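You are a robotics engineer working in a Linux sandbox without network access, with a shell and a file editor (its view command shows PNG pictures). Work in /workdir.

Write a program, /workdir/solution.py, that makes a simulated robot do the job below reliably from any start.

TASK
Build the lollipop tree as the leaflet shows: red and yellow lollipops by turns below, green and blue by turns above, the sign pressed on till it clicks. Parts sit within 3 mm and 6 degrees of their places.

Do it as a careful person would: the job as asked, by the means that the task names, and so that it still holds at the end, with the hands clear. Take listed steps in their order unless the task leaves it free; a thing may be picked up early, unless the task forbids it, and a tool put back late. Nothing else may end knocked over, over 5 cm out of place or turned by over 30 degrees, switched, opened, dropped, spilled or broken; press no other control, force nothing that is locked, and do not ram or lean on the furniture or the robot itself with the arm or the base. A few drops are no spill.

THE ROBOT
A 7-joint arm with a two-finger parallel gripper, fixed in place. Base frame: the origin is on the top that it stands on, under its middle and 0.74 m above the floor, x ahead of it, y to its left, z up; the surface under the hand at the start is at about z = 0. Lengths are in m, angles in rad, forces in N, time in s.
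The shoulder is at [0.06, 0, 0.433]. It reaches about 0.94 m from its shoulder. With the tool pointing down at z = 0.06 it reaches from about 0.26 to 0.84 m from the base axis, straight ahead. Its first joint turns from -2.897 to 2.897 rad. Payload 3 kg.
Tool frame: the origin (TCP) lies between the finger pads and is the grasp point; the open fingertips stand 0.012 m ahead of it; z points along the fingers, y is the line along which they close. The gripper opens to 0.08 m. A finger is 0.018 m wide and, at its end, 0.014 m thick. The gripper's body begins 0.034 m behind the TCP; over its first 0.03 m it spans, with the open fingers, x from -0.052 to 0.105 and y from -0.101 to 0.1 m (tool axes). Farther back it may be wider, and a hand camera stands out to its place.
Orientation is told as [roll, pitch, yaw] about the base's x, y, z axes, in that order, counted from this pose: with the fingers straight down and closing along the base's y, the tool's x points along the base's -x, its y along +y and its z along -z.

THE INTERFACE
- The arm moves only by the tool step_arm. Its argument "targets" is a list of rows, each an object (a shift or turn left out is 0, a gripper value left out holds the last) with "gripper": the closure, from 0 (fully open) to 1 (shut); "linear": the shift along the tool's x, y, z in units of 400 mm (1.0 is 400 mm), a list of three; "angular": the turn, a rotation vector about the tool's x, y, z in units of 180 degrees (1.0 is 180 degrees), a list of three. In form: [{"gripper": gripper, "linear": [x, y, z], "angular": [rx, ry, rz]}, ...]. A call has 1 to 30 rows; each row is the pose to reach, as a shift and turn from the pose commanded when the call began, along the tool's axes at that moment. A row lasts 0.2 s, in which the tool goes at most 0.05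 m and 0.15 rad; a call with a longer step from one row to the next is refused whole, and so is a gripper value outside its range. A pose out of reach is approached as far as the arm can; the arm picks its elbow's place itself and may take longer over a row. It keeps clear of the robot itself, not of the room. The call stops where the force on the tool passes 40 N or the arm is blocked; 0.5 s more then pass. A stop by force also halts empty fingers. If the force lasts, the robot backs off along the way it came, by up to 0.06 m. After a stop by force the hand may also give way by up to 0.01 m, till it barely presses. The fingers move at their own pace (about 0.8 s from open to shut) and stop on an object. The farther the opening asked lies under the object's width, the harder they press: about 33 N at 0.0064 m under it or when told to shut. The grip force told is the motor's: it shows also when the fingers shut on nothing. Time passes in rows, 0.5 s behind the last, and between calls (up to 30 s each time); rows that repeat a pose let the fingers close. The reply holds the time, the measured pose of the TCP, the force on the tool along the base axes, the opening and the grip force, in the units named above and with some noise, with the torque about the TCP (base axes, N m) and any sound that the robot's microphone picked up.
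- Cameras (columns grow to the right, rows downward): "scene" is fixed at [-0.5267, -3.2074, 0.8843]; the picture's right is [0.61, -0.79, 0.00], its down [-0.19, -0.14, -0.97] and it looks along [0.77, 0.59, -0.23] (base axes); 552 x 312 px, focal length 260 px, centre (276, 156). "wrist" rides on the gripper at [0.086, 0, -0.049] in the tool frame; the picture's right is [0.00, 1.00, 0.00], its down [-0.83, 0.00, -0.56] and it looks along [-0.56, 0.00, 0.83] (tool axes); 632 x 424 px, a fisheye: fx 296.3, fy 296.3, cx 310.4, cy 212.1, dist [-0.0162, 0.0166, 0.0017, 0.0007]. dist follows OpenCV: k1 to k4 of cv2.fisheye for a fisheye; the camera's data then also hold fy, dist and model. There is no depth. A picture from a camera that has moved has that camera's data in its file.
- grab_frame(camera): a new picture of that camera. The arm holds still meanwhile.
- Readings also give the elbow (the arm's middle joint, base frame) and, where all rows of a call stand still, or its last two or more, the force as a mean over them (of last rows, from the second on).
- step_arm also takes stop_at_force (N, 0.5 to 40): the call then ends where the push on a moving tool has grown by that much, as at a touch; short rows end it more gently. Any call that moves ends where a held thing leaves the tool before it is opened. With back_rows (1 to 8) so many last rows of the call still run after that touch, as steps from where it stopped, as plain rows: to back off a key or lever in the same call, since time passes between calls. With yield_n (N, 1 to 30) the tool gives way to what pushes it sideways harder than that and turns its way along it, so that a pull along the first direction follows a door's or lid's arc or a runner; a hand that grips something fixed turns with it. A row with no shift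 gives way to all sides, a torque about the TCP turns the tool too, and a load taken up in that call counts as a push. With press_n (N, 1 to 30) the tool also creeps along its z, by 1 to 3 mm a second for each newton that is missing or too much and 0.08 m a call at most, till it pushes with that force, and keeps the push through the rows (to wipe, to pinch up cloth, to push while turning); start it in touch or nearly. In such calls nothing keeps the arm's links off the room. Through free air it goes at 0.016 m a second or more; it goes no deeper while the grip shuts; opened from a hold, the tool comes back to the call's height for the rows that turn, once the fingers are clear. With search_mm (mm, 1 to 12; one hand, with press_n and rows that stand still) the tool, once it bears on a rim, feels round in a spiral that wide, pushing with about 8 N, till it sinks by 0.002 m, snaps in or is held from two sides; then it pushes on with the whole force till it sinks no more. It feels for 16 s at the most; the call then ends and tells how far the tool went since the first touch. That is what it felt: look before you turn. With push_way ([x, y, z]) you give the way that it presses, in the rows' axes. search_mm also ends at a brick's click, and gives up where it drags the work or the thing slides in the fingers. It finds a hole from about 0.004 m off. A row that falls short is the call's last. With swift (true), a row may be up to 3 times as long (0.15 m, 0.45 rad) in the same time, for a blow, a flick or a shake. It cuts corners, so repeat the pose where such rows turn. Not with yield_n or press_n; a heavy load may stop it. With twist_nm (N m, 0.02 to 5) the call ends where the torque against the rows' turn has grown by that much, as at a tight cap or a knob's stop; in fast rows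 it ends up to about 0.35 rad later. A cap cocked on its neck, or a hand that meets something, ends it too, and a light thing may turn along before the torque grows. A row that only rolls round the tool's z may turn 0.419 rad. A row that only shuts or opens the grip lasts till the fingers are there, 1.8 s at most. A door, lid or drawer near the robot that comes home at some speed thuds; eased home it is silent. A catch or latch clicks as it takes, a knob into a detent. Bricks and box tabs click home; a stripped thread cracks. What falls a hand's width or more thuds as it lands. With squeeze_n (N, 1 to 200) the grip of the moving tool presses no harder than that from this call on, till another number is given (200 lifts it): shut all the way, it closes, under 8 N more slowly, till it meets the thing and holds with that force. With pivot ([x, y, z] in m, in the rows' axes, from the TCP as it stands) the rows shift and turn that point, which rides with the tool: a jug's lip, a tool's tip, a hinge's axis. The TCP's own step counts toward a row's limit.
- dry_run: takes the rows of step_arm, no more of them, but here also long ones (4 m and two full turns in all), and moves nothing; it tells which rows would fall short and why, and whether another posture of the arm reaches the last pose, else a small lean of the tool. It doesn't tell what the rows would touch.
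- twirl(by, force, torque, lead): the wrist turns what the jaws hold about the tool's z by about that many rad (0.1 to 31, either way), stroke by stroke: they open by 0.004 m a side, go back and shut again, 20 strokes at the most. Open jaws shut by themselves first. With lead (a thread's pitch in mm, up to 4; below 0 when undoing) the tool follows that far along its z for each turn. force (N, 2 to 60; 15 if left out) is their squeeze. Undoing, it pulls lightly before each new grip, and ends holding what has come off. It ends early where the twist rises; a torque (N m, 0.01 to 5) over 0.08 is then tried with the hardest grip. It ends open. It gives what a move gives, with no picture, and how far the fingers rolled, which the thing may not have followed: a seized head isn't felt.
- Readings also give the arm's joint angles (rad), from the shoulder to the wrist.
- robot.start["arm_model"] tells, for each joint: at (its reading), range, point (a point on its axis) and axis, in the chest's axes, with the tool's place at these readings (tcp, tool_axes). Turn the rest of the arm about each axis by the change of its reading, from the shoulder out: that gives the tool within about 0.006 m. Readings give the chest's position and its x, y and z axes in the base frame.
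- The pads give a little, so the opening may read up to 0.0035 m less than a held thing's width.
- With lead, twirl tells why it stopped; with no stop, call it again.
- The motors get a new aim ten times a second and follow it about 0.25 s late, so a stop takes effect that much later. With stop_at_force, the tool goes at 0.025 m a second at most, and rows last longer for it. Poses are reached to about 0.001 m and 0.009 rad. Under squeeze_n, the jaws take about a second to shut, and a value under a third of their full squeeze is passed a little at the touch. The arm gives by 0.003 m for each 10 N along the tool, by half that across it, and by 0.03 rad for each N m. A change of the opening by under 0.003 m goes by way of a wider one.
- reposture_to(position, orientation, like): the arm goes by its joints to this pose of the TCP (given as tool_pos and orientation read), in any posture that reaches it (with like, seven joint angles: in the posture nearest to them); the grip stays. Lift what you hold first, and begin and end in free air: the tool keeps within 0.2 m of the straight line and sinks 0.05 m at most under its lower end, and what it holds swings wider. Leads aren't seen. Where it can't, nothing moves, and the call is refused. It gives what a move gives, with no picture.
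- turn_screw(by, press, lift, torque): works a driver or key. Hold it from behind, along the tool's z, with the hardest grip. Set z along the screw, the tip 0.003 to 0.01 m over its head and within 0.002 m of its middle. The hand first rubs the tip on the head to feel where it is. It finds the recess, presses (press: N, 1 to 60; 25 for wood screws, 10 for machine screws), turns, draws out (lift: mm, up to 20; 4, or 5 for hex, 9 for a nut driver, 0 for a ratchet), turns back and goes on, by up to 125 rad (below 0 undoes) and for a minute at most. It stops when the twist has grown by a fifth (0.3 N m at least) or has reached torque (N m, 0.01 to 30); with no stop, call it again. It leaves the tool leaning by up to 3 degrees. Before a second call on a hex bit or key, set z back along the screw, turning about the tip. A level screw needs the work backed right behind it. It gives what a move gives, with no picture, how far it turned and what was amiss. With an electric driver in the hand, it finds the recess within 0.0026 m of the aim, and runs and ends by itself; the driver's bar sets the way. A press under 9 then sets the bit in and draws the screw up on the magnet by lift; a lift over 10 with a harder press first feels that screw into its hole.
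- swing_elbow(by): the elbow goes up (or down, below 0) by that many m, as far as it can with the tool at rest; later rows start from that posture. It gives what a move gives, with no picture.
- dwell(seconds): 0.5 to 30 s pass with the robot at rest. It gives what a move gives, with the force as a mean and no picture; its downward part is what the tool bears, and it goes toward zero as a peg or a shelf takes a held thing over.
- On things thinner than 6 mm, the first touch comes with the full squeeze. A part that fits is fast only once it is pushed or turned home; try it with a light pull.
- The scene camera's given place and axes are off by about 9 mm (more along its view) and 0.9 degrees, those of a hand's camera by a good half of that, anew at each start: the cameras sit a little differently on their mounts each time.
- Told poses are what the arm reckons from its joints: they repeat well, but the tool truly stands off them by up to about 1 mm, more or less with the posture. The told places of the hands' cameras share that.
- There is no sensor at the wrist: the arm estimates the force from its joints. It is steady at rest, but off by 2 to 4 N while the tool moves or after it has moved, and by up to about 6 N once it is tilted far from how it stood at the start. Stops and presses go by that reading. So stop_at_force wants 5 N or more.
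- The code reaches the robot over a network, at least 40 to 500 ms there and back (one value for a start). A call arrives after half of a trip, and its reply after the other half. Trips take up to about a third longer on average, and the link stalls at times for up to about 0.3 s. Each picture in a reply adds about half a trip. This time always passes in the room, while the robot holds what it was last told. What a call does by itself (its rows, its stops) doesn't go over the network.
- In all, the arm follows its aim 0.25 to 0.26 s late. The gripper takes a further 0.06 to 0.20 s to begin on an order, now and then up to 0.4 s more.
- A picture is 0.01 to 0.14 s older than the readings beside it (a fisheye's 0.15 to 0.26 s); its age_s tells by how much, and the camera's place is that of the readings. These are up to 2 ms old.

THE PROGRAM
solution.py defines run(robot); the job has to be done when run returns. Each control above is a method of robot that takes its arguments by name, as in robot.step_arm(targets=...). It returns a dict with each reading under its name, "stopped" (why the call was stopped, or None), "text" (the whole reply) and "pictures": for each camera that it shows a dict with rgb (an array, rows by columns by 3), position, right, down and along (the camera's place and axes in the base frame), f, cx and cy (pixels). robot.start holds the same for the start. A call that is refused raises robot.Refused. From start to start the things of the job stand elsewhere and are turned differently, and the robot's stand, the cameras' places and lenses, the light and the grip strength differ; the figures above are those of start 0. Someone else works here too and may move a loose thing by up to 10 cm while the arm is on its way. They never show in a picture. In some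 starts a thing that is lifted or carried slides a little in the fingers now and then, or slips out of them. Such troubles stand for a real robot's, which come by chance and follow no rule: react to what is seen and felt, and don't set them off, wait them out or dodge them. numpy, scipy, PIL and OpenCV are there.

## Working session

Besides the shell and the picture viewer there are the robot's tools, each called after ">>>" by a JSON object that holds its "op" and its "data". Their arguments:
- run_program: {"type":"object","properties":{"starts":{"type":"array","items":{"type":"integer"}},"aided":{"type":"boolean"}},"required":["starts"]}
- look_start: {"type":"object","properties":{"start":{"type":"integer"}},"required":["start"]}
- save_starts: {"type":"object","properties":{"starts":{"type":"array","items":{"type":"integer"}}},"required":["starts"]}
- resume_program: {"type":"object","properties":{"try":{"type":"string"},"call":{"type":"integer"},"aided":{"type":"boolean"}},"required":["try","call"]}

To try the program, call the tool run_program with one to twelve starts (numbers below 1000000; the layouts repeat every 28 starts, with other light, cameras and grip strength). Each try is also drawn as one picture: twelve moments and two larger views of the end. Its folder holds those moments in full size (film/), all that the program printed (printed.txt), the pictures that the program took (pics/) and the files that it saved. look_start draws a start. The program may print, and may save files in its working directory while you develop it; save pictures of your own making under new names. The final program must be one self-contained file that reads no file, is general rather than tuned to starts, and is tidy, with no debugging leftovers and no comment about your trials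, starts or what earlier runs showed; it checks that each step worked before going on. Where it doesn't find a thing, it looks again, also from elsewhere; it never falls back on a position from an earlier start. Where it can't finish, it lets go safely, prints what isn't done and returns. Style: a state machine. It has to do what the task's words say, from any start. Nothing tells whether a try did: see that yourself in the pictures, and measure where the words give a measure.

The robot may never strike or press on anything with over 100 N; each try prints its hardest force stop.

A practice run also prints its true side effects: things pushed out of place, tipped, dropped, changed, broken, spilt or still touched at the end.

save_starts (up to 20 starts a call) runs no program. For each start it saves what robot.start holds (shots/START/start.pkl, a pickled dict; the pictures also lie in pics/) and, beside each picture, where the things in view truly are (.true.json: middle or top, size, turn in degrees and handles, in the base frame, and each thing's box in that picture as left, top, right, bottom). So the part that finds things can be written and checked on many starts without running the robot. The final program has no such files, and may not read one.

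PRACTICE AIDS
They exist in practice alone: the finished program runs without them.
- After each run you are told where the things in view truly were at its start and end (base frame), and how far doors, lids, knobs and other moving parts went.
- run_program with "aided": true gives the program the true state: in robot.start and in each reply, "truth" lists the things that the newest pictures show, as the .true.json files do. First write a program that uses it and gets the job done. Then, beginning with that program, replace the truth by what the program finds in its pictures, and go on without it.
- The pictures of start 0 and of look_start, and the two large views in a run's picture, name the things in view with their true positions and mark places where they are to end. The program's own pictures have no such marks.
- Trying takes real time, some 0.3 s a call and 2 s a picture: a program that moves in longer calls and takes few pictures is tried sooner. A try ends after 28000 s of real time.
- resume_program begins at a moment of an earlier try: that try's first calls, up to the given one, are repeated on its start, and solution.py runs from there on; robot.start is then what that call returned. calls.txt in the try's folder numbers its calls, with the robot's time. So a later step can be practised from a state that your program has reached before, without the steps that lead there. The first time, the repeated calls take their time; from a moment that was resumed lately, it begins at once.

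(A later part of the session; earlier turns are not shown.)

View /workdir/tmp/m1.png

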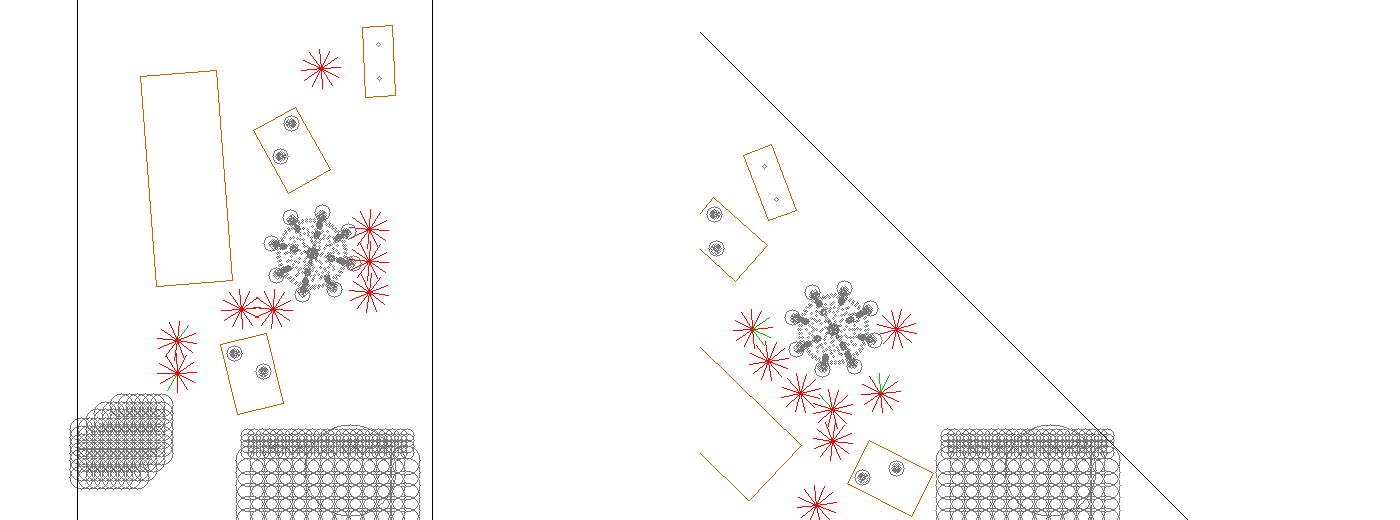

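```bash
cd /workdir; wc -l src/*; cat src/57_grips* src/60_bench*
```

```text
     9 src/00_head.py
    88 src/10_geometry.py
    77 src/20_kinematics.py
   224 src/25_shapes.py
   103 src/26_kit.py
    35 src/27_hand.py
   102 src/30_camera.py
   182 src/35_fit.py
   183 src/40_find.py
   142 src/45_tree.py
    96 src/50_arm.py
   191 src/55_plan.py
   147 src/57_grips.py
   196 src/60_bench.py
   368 src/70_job.py
  2143 total
# ---------------------------------------------------------------- grips

FULL_TURN = np.arange(0, 2 * np.pi, np.pi / 18)
BACK_OFF = Pose(p=(0, 0, -0.035))
LOOSE_TOP = 0.125
ENTRY_GAP = 0.008
TIP_CLEARANCE = 0.0025
ASIDE, ROLL = 'aside', 'roll'


class Grip:
    """How a part is taken: where on its axis, how far short of that the tool stays, how wide the
    part is there, how far the fingers open, and the tool's leans (pitch, roll) against that axis,
    of which those nearest to the ideal pitch are best. A part that isn't round names the yaws from
    which it may be taken; the closing fingers turn it square if it is flat."""

    def __init__(self, height, short, width, opening, pitches, rolls=(0.0,), yaws=FULL_TURN, ideal=0.0, flat=False):
        self.height, self.short, self.width, self.opening = height, short, width, opening
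        self.leans, self.yaws, self.ideal, self.flat = list(itertools.product(pitches, rolls)), yaws, ideal, flat

    def cost(self, lean):
        """Leaning and shallow grips are less sure."""
        return (1.5 * (abs(lean[0]) - self.ideal) ** 2 + (0.3 if self.ideal else 4) * lean[1] ** 2
                + (self.short / 0.015) ** 2)

    def tool(self, yaw, lean):
        """The tool's pose in the part's frame."""
        return Pose(tool_axes(yaw, *lean), self.height * UP) @ Pose(p=-self.short * UP)

    def askew(self, yaw):
        """How far the closing fingers turn the part."""
        return wrap(yaw, np.pi) if self.flat else 0.0


def either_way(*angles):
    return sorted({sign * angle for angle in angles for sign in (1, -1)})


STEEP = (0.6, 0.7, 0.8, 0.9, 1.0, 1.2, 1.5)
ACROSS = either_way(0.7, 1.0, 1.3, 1.55, 1.85, 2.2)
EDGE_ON = np.array([np.pi / 2, -np.pi / 2])
FACE_ON = np.add.outer([0, np.pi], np.arange(-5, 6) * np.pi / 18).ravel()
TIER_PITCHES = (0, 0.15, 0.3, -0.2, -0.35)
SIGN_PITCHES = (0, 0.25, 0.45, 0.6, 0.75, 0.9, -0.3)
GRIPS = {LARGE_TIER: [Grip(0.031, 0, 0.026, 0.04, TIER_PITCHES)],
         SMALL_TIER: [Grip(0.028, 0, 0.026, 0.038, TIER_PITCHES)],
         SPACER: [Grip(0.037, 0, 0.0216, 0.036, (0, 0.25, 0.45, 0.6, 0.75, -0.3))],
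         SIGN: [Grip(SIGN_MIDDLE, short, 0.008, 0.066, SIGN_PITCHES, yaws=FACE_ON, flat=True)
                for short in (0.006, 0.013)]}
LYING_GRIPS = {SPACER: [Grip(0.028, 0, 0.0216, 0.036, STEEP)],
               SIGN: [Grip(0.011, 0, 0.0186, 0.034, STEEP, yaws=EDGE_ON)]}
ASIDE_GRIPS = {SPACER: [Grip(0.022, 0, 0.0216, 0.034, ACROSS, ideal=1.55),
                        Grip(0.022, 0, 0.044, 0.056, (0, np.pi), either_way(np.pi / 2), ideal=1.55)],
               SIGN: [Grip(0.011, 0, 0.0186, 0.032, ACROSS, yaws=EDGE_ON, ideal=1.55),
                      Grip(SIGN_MIDDLE, 0, 0.056, 0.068, either_way(1.2, 1.55, 1.9), either_way(0, 0.3, 0.6, 0.9),
                           EDGE_ON, ideal=1.55)]}
ROLL_GRIPS = {SPACER: [Grip(0.022, 0.027, 0.0, 0.0, ACROSS, ideal=1.55)]}
for lollipop in LOLLIPOPS.values():
    GRIPS[lollipop] = [Grip(0, -0.002, 0.032, 0.041, (-0.38, -0.3, -0.2, 0, 0.2, 0.3, 0.4, 0.5, 0.6, 0.8),
                            either_way(0, 0.15, 0.3))]
    LYING_GRIPS[lollipop] = [Grip(0, 0, 0.032, 0.046, (0.4, 0.5) + STEEP, either_way(0, 0.3))]
    ASIDE_GRIPS[lollipop] = [Grip(0, 0.002, 0.032, 0.043, [0.3, 0.5] + ACROSS, either_way(0, 0.35, 0.7, 1), ideal=1.4),
                             Grip(-0.045, 0, 2 * STICK_RADIUS, 0.015, ACROSS, ideal=1.4),
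                             Grip(-0.07, 0, 2 * STICK_RADIUS, 0.015, ACROSS, ideal=1.4)]
    ROLL_GRIPS[lollipop] = [Grip(0, 0.033, 0.0, 0.0, ACROSS, ideal=1.4)]


def takes(part, aim):
    """The ways to take the part, each a grip and a lean, the best ones first. A part that is only
    to be put ASIDE may be taken in more ways than one that is to go onto the tree."""
    grips = GRIPS[part.shape]
    if aim is ROLL:
        grips = ROLL_GRIPS.get(part.shape, []) if not part.stands() else []
    elif part.shape in LYING_GRIPS and not (part.stands() and part.shape in SEATS):
        grips = ASIDE_GRIPS[part.shape] if aim is ASIDE else grips if part.stands() else LYING_GRIPS[part.shape]
    return sorted(((grip, lean) for grip in grips for lean in grip.leans), key=lambda take: take[0].cost(take[1]))


def pick_route(part, grip, yaw, lean):
    """The way to a part. Near the table, the fingers stop short by as much as they have to."""
    grasp = part.pose @ grip.tool(yaw, lean)
    shortfall = max(TIP_CLEARANCE - lowest(grasp, finger_boxes(grip.opening)).min(), 0)
    grasp = grasp @ Pose(p=UP * shortfall / min(grasp.axis[2], -0.5))
    out = outwards(grasp.p)
    off = grasp.shifted(0.035 * (part.pose.axis if part.stands() else UP))
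    rise = max(LOOSE_TOP - 0.035 - part.bottom(), 0.02)
    hover = off.shifted(rise * UP + unit(out) * np.clip(0.27 - norm(out), 0, 0.04))
    cost = 2 * grip.askew(yaw) ** 2 + (shortfall / 0.009) ** 6
    return Route(hover, grasp @ BACK_OFF, grasp, off, (grip, yaw, lean), cost)


def pick_routes(part, grip, lean):
    steepness = 0.5 if grip.opening else 0.9
    routes = [pick_route(part, grip, yaw, lean) for yaw in grip.yaws
              if (part.pose @ grip.tool(yaw, lean)).axis[2] < -steepness]
    return [route for route in routes if route.cost < 3]


def pole_route(tree, shape, hold, yaw):
    """The way onto the pole, as far down as the palm allows. The yaw counts from the part below."""
    goal = tree.seat(shape, tree.guide.pose.yaw + yaw)
    seated = goal @ hold.inverse()
    entry = seated.shifted(UP * (POLE_TOP + ENTRY_GAP - goal.p[2]))
    into_palm = seated.inverse()(goal.p * FLAT + POLE_TOP * UP)[2] + PALM - 0.002 - 0.005 * norm(seated.axis * FLAT)
    end = seated if shape is SIGN else seated.shifted(UP * max(into_palm / seated.axis[2], 0))
    return Route(entry.shifted(0.04 * UP), entry, end, end @ BACK_OFF, yaw, 0.0)


def socket_route(tree, hold, socket, spin):
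    """The way into a socket. A tier that hangs askew levels under the push, which sets the depth."""
    goal = tree.lollipop_seat(*socket) @ upright((0, 0, 0), spin)
    seated = goal @ hold.inverse()
    entry = seated.shifted(goal.axis * (SOCKET_DEPTH + ENTRY_GAP))
    end = seated.shifted(goal.axis * (goal.axis @ (tree.lollipop_seat(*socket, level=True).p - goal.p)))
    outward = unit(end.R[:, 0] * FLAT) @ unit(goal.axis * FLAT)
    return Route(entry.shifted(goal.axis * 0.04), entry, end, end @ BACK_OFF, spin, 1 - outward)


def home_route(tree, load, socket, choice):
    return socket_route(tree, load.pose, socket, choice) if socket else pole_route(tree, load.shape, load.pose, choice)


def home_routes(tree, load, socket):
    """The ways by which a part so held may go to its place."""
    eighths, foot = np.arange(8) * np.pi / 4, tree.stack[0].pose
    turns = {LARGE_TIER: eighths + np.pi / 8 + bearing(foot.p) - foot.yaw, SMALL_TIER: eighths, SIGN: eighths[::2]}
    routes = [home_route(tree, load, socket, choice) for choice in turns.get(load.shape, FULL_TURN)]
    return [route for route in routes if route.cost < 0.95]


def rest_routes(load, spot):
    """Ways to set a held part down on the table: standing if it can stand, else as flat as the hand
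    gets it. A lying part is best taken up again if its lower end points away from the robot."""
    routes, shape, hanging = [], load.shape, TOOL_DOWN @ load.pose.axis
    stands = shape in SEATS and hanging[2] > 0.8
    tilt = 0.0 if stands else 1.57 if shape in SEATS else 1.41
    level = unit(hanging * FLAT + [-0.05, 0, 0])
    lean = turn_of(turn_onto(hanging, np.sin(tilt) * level + np.cos(tilt) * UP))
    for yaw in FULL_TURN[::2]:
        axes = turn(UP * yaw) @ turn(unit(lean) * min(norm(lean), 0.75)) @ TOOL_DOWN
        part = Part(shape, Pose(axes) @ load.pose)
        contact = Pose(axes, spot - part.middle() * FLAT + (0.001 - part.bottom()) * UP)
        contact.p[2] += max(TIP_CLEARANCE - lowest(contact, finger_boxes(0.05)).min(), 0)
        astray = 0 if stands else 1 + unit(part.pose.axis * FLAT) @ unit(outwards(spot))
        routes.append(Route(contact.shifted(LOOSE_TOP * UP), contact.shifted(0.02 * UP), contact, contact @ BACK_OFF,
                            yaw, 2 * astray))
    return routes
# ---------------------------------------------------------------- the bench

CHART_REACH = 0.75
TRAVEL_HEIGHT, HIGH_TRAVEL = 0.33, 0.42


def nearest_views(point, views, most=8):
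    shown = [view for view in views if view.shows(point[None])[0]] or views
    return sorted(shown, key=lambda view: norm(view.pose.p - point))[:most]


class Bench:
    """What stands on the table, as last seen, and the ways between these things."""

    def __init__(self, kinematics):
        self.kinematics, self.tree, self.table = kinematics, None, None
        self.loose, self.holders, self.leaflet, self.walls, self.spots = [], [], [], [], []
        self.carton = NO_BEADS
        self.failed_routes, self.mirages = [], []

    def parts(self, but=None):
        on_tree = self.tree.parts() if self.tree else []
        return [part for part in on_tree + self.loose + self.holders + self.leaflet if part is not but]

    def obstacles(self, pole=True):
        beads = np.vstack([ROBOT_BEADS, self.carton] + [part.beads() for part in self.parts()])
        beads = beads if pole else beads[norm((beads[:, :3] - self.tree.guide.pose.p) * FLAT) > 0.002]
        return Obstacles(beads, self.walls + [slab for part in self.parts() for slab in part.slabs()])

    # ---- seeing

    def calibrate(self, views, place):
        """Solves the camera's seat and colour from views of the foot and the tiers, and finds the table
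        and the wall behind it. Tells whether the foot is truly at that place."""
        rig, parts = views[0].rig, [Part(FOOT, upright(place))]
        fit(parts, views, reaches=(12, 8, 5, 3), calibrate=True)
        rig.gains = table_gains(views, parts[0])
        if likeness(parts[0], views, within=2.0) < 0.4:
            rig.error, rig.gains = np.zeros(6), None
            return False
        self.tree, self.table = Tree(parts[0]), table_frame(Chart(views, place, CHART_REACH), place)
        self.walls = [Slab(self.table @ Pose(p=(TABLE_DEPTH + 2, 0, 0)), (2, 2, 2))]
        chart = Chart(views, place, CHART_REACH, self.table)
        for shape in TIER_PAINTS:
            parts += [part for score, part in self.standing(shape, chart)[:1] if score > 0.6]
            fit(parts, views, reaches=(4, 3, 2, 2), calibrate=True)
        return True

    def standing(self, shape, chart):
        """What may be parts of this shape that stand as they were laid out: (likeness, part), best first."""
        found = []
        for place in standing_places(shape, chart):
            reaches, least = ((8, 5, 3, 2), 0.7) if shape in SEATS else ((4, 3, 2, 2), 0.25)
            head, score = best_fit(shape.head, [upright(place, yaw) for yaw in shape.spins()],
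                                   nearest_views(place, chart.views), self.tree.parts() + self.leaflet, reaches=reaches, within=1.8)
            found += [(score, Part(shape, head.pose))] if score > least else []
        return sorted(found, key=lambda entry: -entry[0])

    def fallen(self, shape, chart, known):
        """Like standing, for parts other than the known ones that have come down anyhow or have stuck on the pole."""
        others, found = self.tree.parts() + self.leaflet, []
        for place in fallen_places(shape, chart):
            if all(norm(part.middle() - place) > 0.02 for part in known + others):
                found.append(fallen_part(shape, place, nearest_views(place, chart.views), others))
        if shape in self.tree.unstacked()[:1]:
            poses = [upright(self.tree.seat(shape).p * FLAT + z * UP, yaw) for yaw in shape.spins()
                     for z in np.arange(POLE_TOP - 0.004, SEATS[shape], -0.012)]
            found.append(best_fit(shape, poses, nearest_views(poses[0].p, chart.views), others, ANYHOW, within=1.5))
        return [(score, Part(shape, part.pose, astray=True)) for part, score in found if score > 0.45]

    def refind(self, part, views):
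        """The loose part as these near views show it, and how well the last of them bears it out."""
        others = self.parts(but=part)
        shape, spread = (part.shape, LYING) if part.astray else (part.shape.head, STANDING)
        found, score = best_fit(shape, [part.pose], views, others, spread)
        if score < 0.8:
            spun = [part.pose @ upright((0, 0, 0), spin) for spin in shape.spins()]
            other, better = (fallen_part(shape, part.middle(), views, others) if part.astray
                             else best_fit(shape, spun, views, others, spread))
            found = other if better > score + 0.1 else found
        return found, likeness(Part(shape.head, found.pose), views[-1:], others, within=3.0)

    def plausible(self, part):
        """Whether the part is not known already, no print on leaflet or carton, and not often sought in vain."""
        middle, printed = part.middle(), Obstacles(self.carton, [slab for sheet in self.leaflet for slab in sheet.slabs()])
        known = [other.middle() for other in self.tree.parts() + self.loose]
        return (all(norm(place - middle) > 0.02 for place in known)
                and printed.from_points(middle) > 0.007
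                and sum(norm(place - middle) < 0.02 for place in self.mirages) < 3)

    def note_holders(self, shape, contents):
        """Locates blocks or the peg board by what stands in them. Emptied ones are taken to stay put."""
        parts = [part for part in self.loose if part.shape in contents and not part.astray]
        while holder := holder_under(shape, parts):
            self.holders = [old for old in self.holders if old.shape is not shape
                            or norm(old.pose.p - holder.pose.p) > 0.11] + [holder]
            parts = [part for part in parts if norm((part.pose.p - holder.pose.p) * FLAT) > 0.07]

    def note_leaflet(self, chart):
        poses = [sheet.pose for sheet in self.leaflet] + leaflet_poses(chart)
        if poses:
            sheet, score = best_fit(LEAFLET, poses, chart.views, reaches=(20, 10, 5, 3))
            self.leaflet = [sheet] if score > 0.3 or not self.leaflet else self.leaflet

    def take_stock(self, views, load, clicked):
        """Reads the whole table from the views; tells whether the tree was found."""
        chart = Chart(views, self.table([0.3, 0, 0]), CHART_REACH, self.table)
        if not self.tree.locate(chart, clicked):
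            return False
        self.note_leaflet(chart)
        self.carton = carton_beads(chart, self.tree.guide.pose.p)
        self.loose, found, counts = [], [], self.tree.lacking()
        if load:
            counts[load.shape] = counts.get(load.shape, 1) - 1
        for shape, count in counts.items():
            standing = self.standing(shape, chart)
            sure = [part for score, part in standing if score > 0.75]
            found += standing + (self.fallen(shape, chart, sure) if len(sure) < count else [])
        for _, part in sorted(found, key=lambda entry: -entry[0] + 0.1 * entry[1].astray):
            if counts[part.shape] and self.plausible(part):
                self.loose.append(part)
                counts[part.shape] -= 1
        self.note_holders(BLOCK, LOLLIPOPS.values())
        self.note_holders(BOARD, (SPACER, SIGN))
        self.spots = free_spots(chart, self.obstacles())
        return True

    # ---- planning

    def outlook_place(self, place):
        """The place nearest to this one over which the hand is well within reach and away from the wall."""
        place = place - max(self.table.inverse()(place)[0] - TABLE_DEPTH + 0.25, 0) * self.table.R[:, 0]
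        return SHOULDER * FLAT + unit(outwards(place)) * np.clip(norm(outwards(place)), 0.3, 0.68)

    def stations(self, poses, gap, load):
        """Those of the poses that the arm takes with ease and with room about it, each with its posture."""
        if not poses:
            return []
        postures, reached = self.kinematics.inverse(poses)
        obstacles = self.obstacles()
        rooms = np.minimum(room_at(poses, gap, load, obstacles, TRAVEL_ROOM / 2),
                           link_room(self.kinematics, postures, obstacles))
        return list(itertools.compress(zip(poses, postures), reached & (rooms > 0.9) & (self.kinematics.strain(postures) < 3)))

    def travel(self, start, goal, gap, load):
        """A load is carried low, so that it would not fall far."""
        height = HIGH_TRAVEL if load and not self.leaflet else 0.15 if load else TRAVEL_HEIGHT
        return travel_plan(self.kinematics, start, goal, height, gap, load, self.obstacles())

    def best(self, routes, gap, obstacles):
        for route in routes:
            route.cost += sum(route.resembles(failed) for failed in self.failed_routes)
        return best_route(self.kinematics, routes, gap, obstacles) if routes else None

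    def way_home(self, load, grip, socket):
        return self.best(home_routes(self.tree, load, socket), grip.opening, self.obstacles(pole=bool(socket)))

    def way_down(self, load, grip):
        routes = (self.best(rest_routes(load, spot), grip.opening, self.obstacles()) for spot in self.spots)
        return min(filter(None, routes), key=lambda route: route.cost, default=None)

    def way_to_take(self, parts, socket):
        """Of parts that are alike, the one that is best taken, and the route to it. Unless it is to be
        put ASIDE or to ROLL, it is taken in such a way that it can go on to its place."""
        best, least, obstacles = None, np.inf, self.obstacles()
        for grip, lean in takes(parts[0], socket) if parts else ():
            cost = grip.cost(lean)
            if cost + 0.2 >= least:
                break
            picks = [(part, self.best(pick_routes(part, grip, lean), grip.opening, obstacles)) for part in parts]
            part, route = min(picks, key=lambda pick: pick[1].cost if pick[1] else np.inf)
            cost += route.cost if route else np.inf
            if socket not in (ASIDE, ROLL) and cost < least:
                home = self.way_home(Part(part.shape, grip.tool(0.0, lean).inverse()), grip, socket)
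                cost += home.cost if home else np.inf
            if cost < least:
                best, least = (part, route, socket), cost
        return best

    def plans(self):
        """Ways to go on: (part, route to it, socket) or None. Parts that are astray come first, while
        the choice of sockets is widest, be it only to lay them down better. A part that can't be
        got at is rolled into the open; the last resort is to clear away what stands next to it."""
        wanted = self.tree.wanted()
        due = [part for part in self.loose if part.shape in dict(wanted)]
        for part in due:
            if part.astray:
                yield from (self.way_to_take([part], socket) for shape, socket in wanted if shape is part.shape)
                yield self.way_to_take([part], ASIDE)
        for shape, socket in wanted:
            yield self.way_to_take([part for part in due if part.shape is shape and not part.astray], socket)
        for part in due:
            if sum(norm(route.contact.p - part.middle()) < 0.06 for route in self.failed_routes) < 6:
                yield self.way_to_take([part], ROLL)
            near = {other: norm(other.middle() - part.middle()) for other in self.loose if not other.astray}
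            yield from (self.way_to_take([other], ASIDE) for other in sorted(near, key=near.get) if near[other] < 0.1)
```

```bash
cd /workdir; cat src/70_job*
```

```text
# ---------------------------------------------------------------- the job

TOUCH, BUMP = 6.0, 12.0
MOST_SETBACKS, MOST_MISSES = 24, 7
AIMS = 0.0013 * np.array([(0, 0, 0), (0, 0, 0), (1, 0, 0), (-1, 0, 0), (0, 1, 0), (0, -1, 0), (2, 0, 0), (-2, 0, 0)])
SIDES = (-1.55, 0.0, 1.55, 3.1)


def high_outlooks(place, sides=SIDES):
    yaws = bearing(outwards(place)) + np.array(sides)
    return [Pose(tool_axes(yaw, -0.3), place * FLAT - 0.08 * heading(yaw) + 0.41 * UP) for yaw in yaws]


def low_outlooks(place, height, sides=SIDES):
    yaws = bearing(outwards(place)) + np.array(sides[::-1])
    return [Pose(tool_axes(yaw), place * FLAT - 0.02 * heading(yaw) + height * UP) for yaw in yaws]


def table_outlooks(table):
    """Outlooks along the middle of the table, from one end to the other."""
    places = [table([0.28, side, 0]) for side in (-0.45, -0.22, 0.22, 0.45)]
    return [pose for place in places if norm(outwards(place)) > 0.25 for pose in high_outlooks(place, SIDES[:3])]


def backdrop_outlooks(spots, here):
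    """Poses in which the load is seen against the bare table, in light from one side and another."""
    spots = sorted(spots, key=lambda spot: norm(spot - here))
    views = [(spot, bearing(outwards(spot)) + side, height) for height in (0.19, 0.28) for spot in spots
             for side in (0, 1.3, -1.3, 2.8)]
    return [Pose(tool_axes(yaw), spot - 0.07 * heading(yaw) + height * UP) for spot, yaw, height in views]


class Setback(Exception):
    """A step has not worked. The place, if there is one, has to be looked at again."""

    def __init__(self, reason, place=None):
        super().__init__(reason)
        self.place = place


def require(condition, reason, place=None):
    if not condition:
        raise Setback(reason, place)


class Job:
    """The state machine: each state is a method that returns the next one. A setback in any of
    them leads to `recover`."""

    def __init__(self, robot):
        self.arm = Arm(robot)
        self.bench = Bench(self.arm.kinematics)
        self.views, self.rounds, self.doubtful, self.way_back = [], [], [], []
        self.part = self.grip = self.socket = self.pick = self.route = self.load_view = None
        self.setbacks, self.misses, self.pole_seen = 0, 0, False

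    def run(self, state):
        while state:
            try:
                state = state()
            except Setback as setback:
                print(setback)
                self.doubtful += [] if setback.place is None else [setback.place]
                state = self.recover

    # ---- moves that the states share

    def go(self, posture):
        arm = self.arm
        postures = self.bench.travel(arm.posture, posture, arm.gap, arm.load)
        return bool(postures) and arm.travel(postures)

    def advance(self, pose):
        """Goes on to the pose with care, and notes the way back."""
        self.way_back.insert(0, self.arm.pose)
        require(self.arm.move(pose, step=0.01, rest=1, stop_at_force=BUMP), 'The hand did not get through.')

    def views_from(self, poses):
        """Yields a view from each of the poses that can be reached."""
        arm = self.arm
        for pose, posture in self.bench.stations(poses, arm.gap, arm.load):
            if self.go(posture):
                arm.move(pose)
                yield arm.look(learn_seat=not self.bench.tree)
            require(not arm.load or self.holding(), 'The part has left the fingers.')

    def retreat(self):
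        self.arm.move(*self.way_back, step=0.01)
        self.way_back = []

    def holding(self):
        return self.arm.gap > self.grip.width / 2

    def push(self, beyond, force):
        """Goes in along the route, at most that far beyond its end, till the force is met. Tells how
        far short of the end it stopped."""
        arm, end = self.arm, self.route.contact
        way = unit(end.p - self.route.near.p)
        arm.move(end.shifted(beyond * way), step=0.002, stop_at_force=force)
        require(self.holding(), 'The part has left the fingers.')
        return (end.p - arm.pose.p) @ way

    def set_down(self):
        """Lowers the load onto a free spot, or else where the hand is, and lets go of it."""
        arm = self.arm
        route = self.bench.way_down(arm.load, self.grip) or self.pick
        self.go(route.posture)
        height = Part(arm.load.shape, arm.pose @ arm.load.pose).bottom()
        top = arm.pose
        arm.move(top.shifted((0.012 - height) * UP), step=0.01, stop_at_force=BUMP)
        arm.move(arm.pose.shifted(-0.012 * UP * (not arm.stopped)), step=0.002, stop_at_force=TOUCH)
        arm.set_gap(self.grip.opening)
        arm.load = None
        self.doubtful.append(arm.pose.p)
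        arm.move(arm.pose @ BACK_OFF, top, step=0.02)

    # ---- states: taking stock

    def seek_foot(self):
        """Looks about from where the hand is till the foot shows, and then at the foot from all sides."""
        views, here = [self.arm.look()], self.arm.pose.p
        for side in SIDES + SIDES:
            for guess in standing_places(FOOT, Chart(views, 0.4 * heading(0.0), 0.8))[:1]:
                self.views = list(self.views_from(high_outlooks(guess)))
                views += self.views
                for place in standing_places(FOOT, Chart(self.views or views, guess, 0.25))[:1]:
                    self.views += self.views_from(low_outlooks(place, 0.27))
                    if len(self.views) > 3 and self.bench.calibrate(self.views, place):
                        self.rounds = [table_outlooks(self.bench.table)]
                        return self.take_stock
            views += self.views_from([Pose(tool_axes(bearing(here) + side), here * FLAT + HIGH_TRAVEL * UP)])
        return self.finish

    def survey(self):
        """Starts afresh with views of the tree and of the places in doubt."""
        bench, tree = self.bench, self.bench.tree.guide.pose.p
        if not self.arm.load:
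            self.arm.set_gap(FULL_GAP)
        places = [bench.outlook_place(place) for place in self.doubtful[-1:] if norm((place - tree) * FLAT) > 0.12]
        outlooks = [pose for place in places for pose in low_outlooks(place, TRAVEL_HEIGHT, SIDES[:3])]
        self.rounds = [outlooks + high_outlooks(tree) + low_outlooks(tree, TRAVEL_HEIGHT), table_outlooks(bench.table)]
        self.views, self.doubtful = [self.arm.look()], []
        return self.search

    def search(self):
        """Adds the next round of views, as long as there is one."""
        if not self.rounds:
            return self.finish
        self.views += self.views_from([pose.shifted(0.07 * UP * bool(self.arm.load)) for pose in self.rounds.pop(0)])
        return self.take_stock

    def take_stock(self):
        if not self.bench.take_stock(self.views, self.arm.load, self.arm.heard_click()):
            return self.search
        return self.gauge if self.arm.load else self.choose

    def choose(self):
        """Picks the next part. Without one, the table is looked over before the job is ended."""
        plan = next(filter(None, self.bench.plans()), None)
        if plan:
            self.part, self.route, self.socket = plan
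            self.grip, self.views = self.route.choice[0], []
            return self.approach
        if not self.views:
            return self.survey
        return self.search if self.bench.tree.wanted() else self.finish

    # ---- states: taking a part

    def approach(self):
        """Brings the open fingers round the part, and finds it anew at each stage."""
        arm, part, views = self.arm, self.part, []
        planned = self.route.contact
        require(self.go(self.route.posture) and arm.set_gap(self.grip.opening), 'The way to the part was barred.')
        for stage in ('hover', 'near', 'contact'):
            self.advance(getattr(self.route, stage))
            views.append(arm.look())
            found, score = self.bench.refind(part, views)
            if score < 0.35:
                self.bench.mirages.append(part.middle())
                raise Setback(f'The {part.shape.name} is not where it was.', part.middle())
            part.pose = found.pose
            self.route = pick_route(part, *self.route.choice)
            distance, angle = planned.gap_to(self.route.contact)
            if distance > 0.012 or angle > 0.25:
                return self.replan
        self.load_view = views[-1]
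        return self.roll if self.socket is ROLL else self.grasp

    def replan(self):
        """Chooses anew, since the part does not lie as the route to it took for granted."""
        self.retreat()
        self.setbacks += 1
        return self.choose if self.setbacks < MOST_SETBACKS else self.finish

    def roll(self):
        """Rolls the part a little towards the open, under the tips of the shut fingers."""
        arm, part = self.arm, self.part
        across = 0.026 * unit(arm.pose.R[:, 1] * FLAT)
        stroke = max(across, -across, key=lambda shift: self.bench.room_about(part, shift / 2))
        arm.move(arm.pose.shifted(-0.012 * UP), step=0.002, stop_at_force=TOUCH)
        pressed = arm.pose.shifted(-0.0012 * UP)
        arm.move(pressed, pressed.shifted(stroke), step=0.004, rest=1, stop_at_force=BUMP)
        self.way_back.insert(0, arm.pose.shifted(0.02 * UP))
        raise Setback(f'The {part.shape.name} had to be rolled clear.', part.middle())

    def grasp(self):
        arm, part, route, grip = self.arm, self.part, self.route, self.grip
        arm.set_gap(0.0)
        if abs(arm.gap - grip.width) > 0.004:
            arm.set_gap(grip.opening)
            raise Setback(f'The grip on the {part.shape.name} missed.', part.middle())
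        turned = upright((0, 0, 0), grip.askew(route.choice[1]))
        arm.load = Part(part.shape, arm.pose.inverse() @ part.pose @ turned)
        self.bench.loose.remove(part)
        self.pick, self.misses = route, 0
        lifted_off = arm.move(route.off, step=0.01, stop_at_force=BUMP)
        arm.move(route.hover, rest=1)
        route.posture, self.way_back = arm.posture, []
        require(lifted_off and self.holding(), f'The {part.shape.name} was not lifted.')
        return self.lay_down if self.socket is ASIDE else self.gauge

    def gauge(self):
        """Measures how the part sits in the fingers, before changing backgrounds till two measures agree."""
        arm, load, measures = self.arm, self.arm.load, []
        outlooks = backdrop_outlooks(self.bench.spots, arm.pose.p)[self.misses // 2 % 3::3]
        for view in itertools.chain([arm.look()], itertools.islice(self.views_from(outlooks), 6)):
            require(self.holding(), 'The part has left the fingers.')
            moved = has_moved(load, self.load_view, view)
            found = gauged(load, view, moved)
            settled = found and borne_out(found, measures + [load] * (not moved))
            if settled:
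                arm.load, self.load_view, self.views = settled, view, []
                return self.carry
            measures += [found] * bool(found)
        self.misses += 2
        raise Setback(f'The {load.shape.name} is not clearly seen in the fingers.')

    def carry(self):
        load = self.arm.load
        sockets = [socket for shape, socket in self.bench.tree.wanted() if shape is load.shape]
        for self.socket in sorted(sockets, key=lambda socket: socket != self.socket):
            route = self.bench.way_home(load, self.grip, self.socket)
            if route:
                self.route = route
                require(self.go(route.posture), 'The way to the tree was cut short.')
                return self.align
        return self.lay_down

    def lay_down(self):
        """Sets down a part that can't go to its place as it is held, to take it up anew."""
        self.set_down()
        self.setbacks += 1
        return self.survey if self.setbacks < MOST_SETBACKS else self.finish

    # ---- states: putting a part on

    def align(self):
        """Brings the part just before its place, finding the tree anew at each stage."""
        arm, tree, load = self.arm, self.bench.tree, self.arm.load
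        guide = tree.part(self.socket[0]) if self.socket else tree.guide
        aimed = Part(load.shape, load.pose.shifted(AIMS[self.misses % len(AIMS)]))
        for stage in ('hover', 'near', 'near', 'near'):
            self.advance(getattr(self.route, stage))
            view = arm.look()
            require(self.holding() and (self.setbacks % 4 == 3 or not has_moved(load, self.load_view, view)),
                    f'The {load.shape.name} has slid in the fingers.')
            self.pole_seen = tree.track(guide, [view])
            require(self.pole_seen is not False, 'The tree is not where it was.', guide.pose.p)
            self.route = home_route(tree, aimed, self.socket, self.route.choice)
            if norm((arm.pose @ load.pose).p - (self.route.near @ load.pose).p) < 0.0008:
                break
        self.misses += 1
        self.advance(self.route.near)
        return self.plant if self.socket else self.press_on if load.shape is SIGN else self.thread

    def thread(self):
        """Slides a tier or the spacer down the pole. Where the load hid the tree, the pole has to come through."""
        arm, name = self.arm, self.arm.load.shape.name
        self.way_back.insert(0, arm.pose)
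        if self.push(0.0, TOUCH) > 0.003:
            threaded = (arm.pose @ arm.load.pose).p[2] < POLE_TOP - 0.006
            require(threaded and self.push(0.0, BUMP) < 0.02, f'The {name} did not go onto the pole.')
        if not self.pole_seen:
            top = arm.load.pose @ Pose(p=arm.load.shape.holes[0].centre + 0.002 * UP)
            share, _ = support(Part(POLE_END, top), [arm.look().of_load()], within=3.0)
            require(share > 0.5, f'The pole does not come through the {name}.', arm.pose.p)
        return self.release

    def press_on(self):
        """Presses the sign on till it clicks."""
        self.way_back.insert(0, self.arm.pose)
        for force in (TOUCH, 2 * TOUCH, 3 * TOUCH):
            if self.push(0.006, force) > 0.01 or self.arm.heard_click():
                break
        require(self.arm.heard_click(), 'The sign has not clicked.')
        return self.release

    def plant(self):
        """Pushes the stick to the bottom of its socket, and by it turns the tier into line."""
        arm, tree = self.arm, self.bench.tree
        self.way_back.insert(0, arm.pose)
        require(abs(self.push(0.007, TOUCH)) < 0.004, 'The stick did not meet the bottom of its socket.')
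        tier = tree.part(self.socket[0])
        tree.track(tier, [arm.look()])
        twist = np.clip(tree.twist(self.socket), -0.2, 0.2)
        if abs(twist) > 0.04:
            pole, eased = upright(tier.pose.p), arm.pose.shifted(0.002 * (arm.pose @ arm.load.pose).axis)
            turns = [pole @ upright((0, 0, 0), angle) @ pole.inverse() for angle in np.linspace(0, twist, 5)]
            if arm.move(*[motion @ eased for motion in turns], stop_at_force=BUMP):
                tier.pose = turns[-1] @ tier.pose
        return self.release

    def release(self):
        arm = self.arm
        hover = arm.pose @ self.route.contact.inverse() @ self.route.hover
        self.part.pose = arm.pose @ arm.load.pose
        require(arm.set_gap(self.grip.opening), 'The fingers did not open.')
        arm.load, self.way_back = None, [hover]
        require(arm.move(arm.pose @ BACK_OFF, hover, step=0.02, rest=1), 'The hand did not come clear.')
        self.way_back = []
        return self.check

    def check(self):
        """Makes sure that the part has stayed in its place."""
        tree, shape, views = self.bench.tree, self.part.shape, [self.arm.look()]
        if self.socket:
            placed = tree.track(tree.part(self.socket[0]), views) is not False and tree.fill(self.socket, shape.paint, views)
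        else:
            placed = (shape is not SIGN or self.arm.heard_click()) and tree.take_on(shape, self.part.pose.yaw, views)
        require(placed, f'The {shape.name} is not seen in its place.', self.part.pose.p)
        self.setbacks, self.bench.mirages = 0, []
        return self.choose

    # ---- states: trouble and the end

    def recover(self):
        """Goes back the way that the hand came, and decides what has to be seen again."""
        arm = self.arm
        self.setbacks += 1
        self.bench.failed_routes.append(self.route)
        if arm.load and not self.holding():
            print(f'The {arm.load.shape.name} has slipped out of the fingers.')
            arm.load = None
            self.doubtful.append(arm.pose.p)
        self.retreat()
        if self.setbacks >= MOST_SETBACKS:
            return self.finish
        if arm.load and self.misses >= MOST_MISSES:
            return self.lay_down
        return self.survey if self.doubtful or not arm.load or self.setbacks % 3 == 0 else self.gauge

    def finish(self):
        arm, tree = self.arm, self.bench.tree
        if arm.load:
            self.set_down()
        arm.travel([arm.posture, lifted(arm.kinematics, arm.posture, HIGH_TRAVEL)])
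        if not tree:
            print('Not done: the foot of the tree was not found.')
        elif tree.lacking():
            print('Not on the tree: ' + ', '.join(f'{count} x {shape.name}' for shape, count in tree.lacking().items()))
        else:
            print('The tree is built.')


def run(robot):
    job = Job(robot)
    job.run(job.seek_foot)
```

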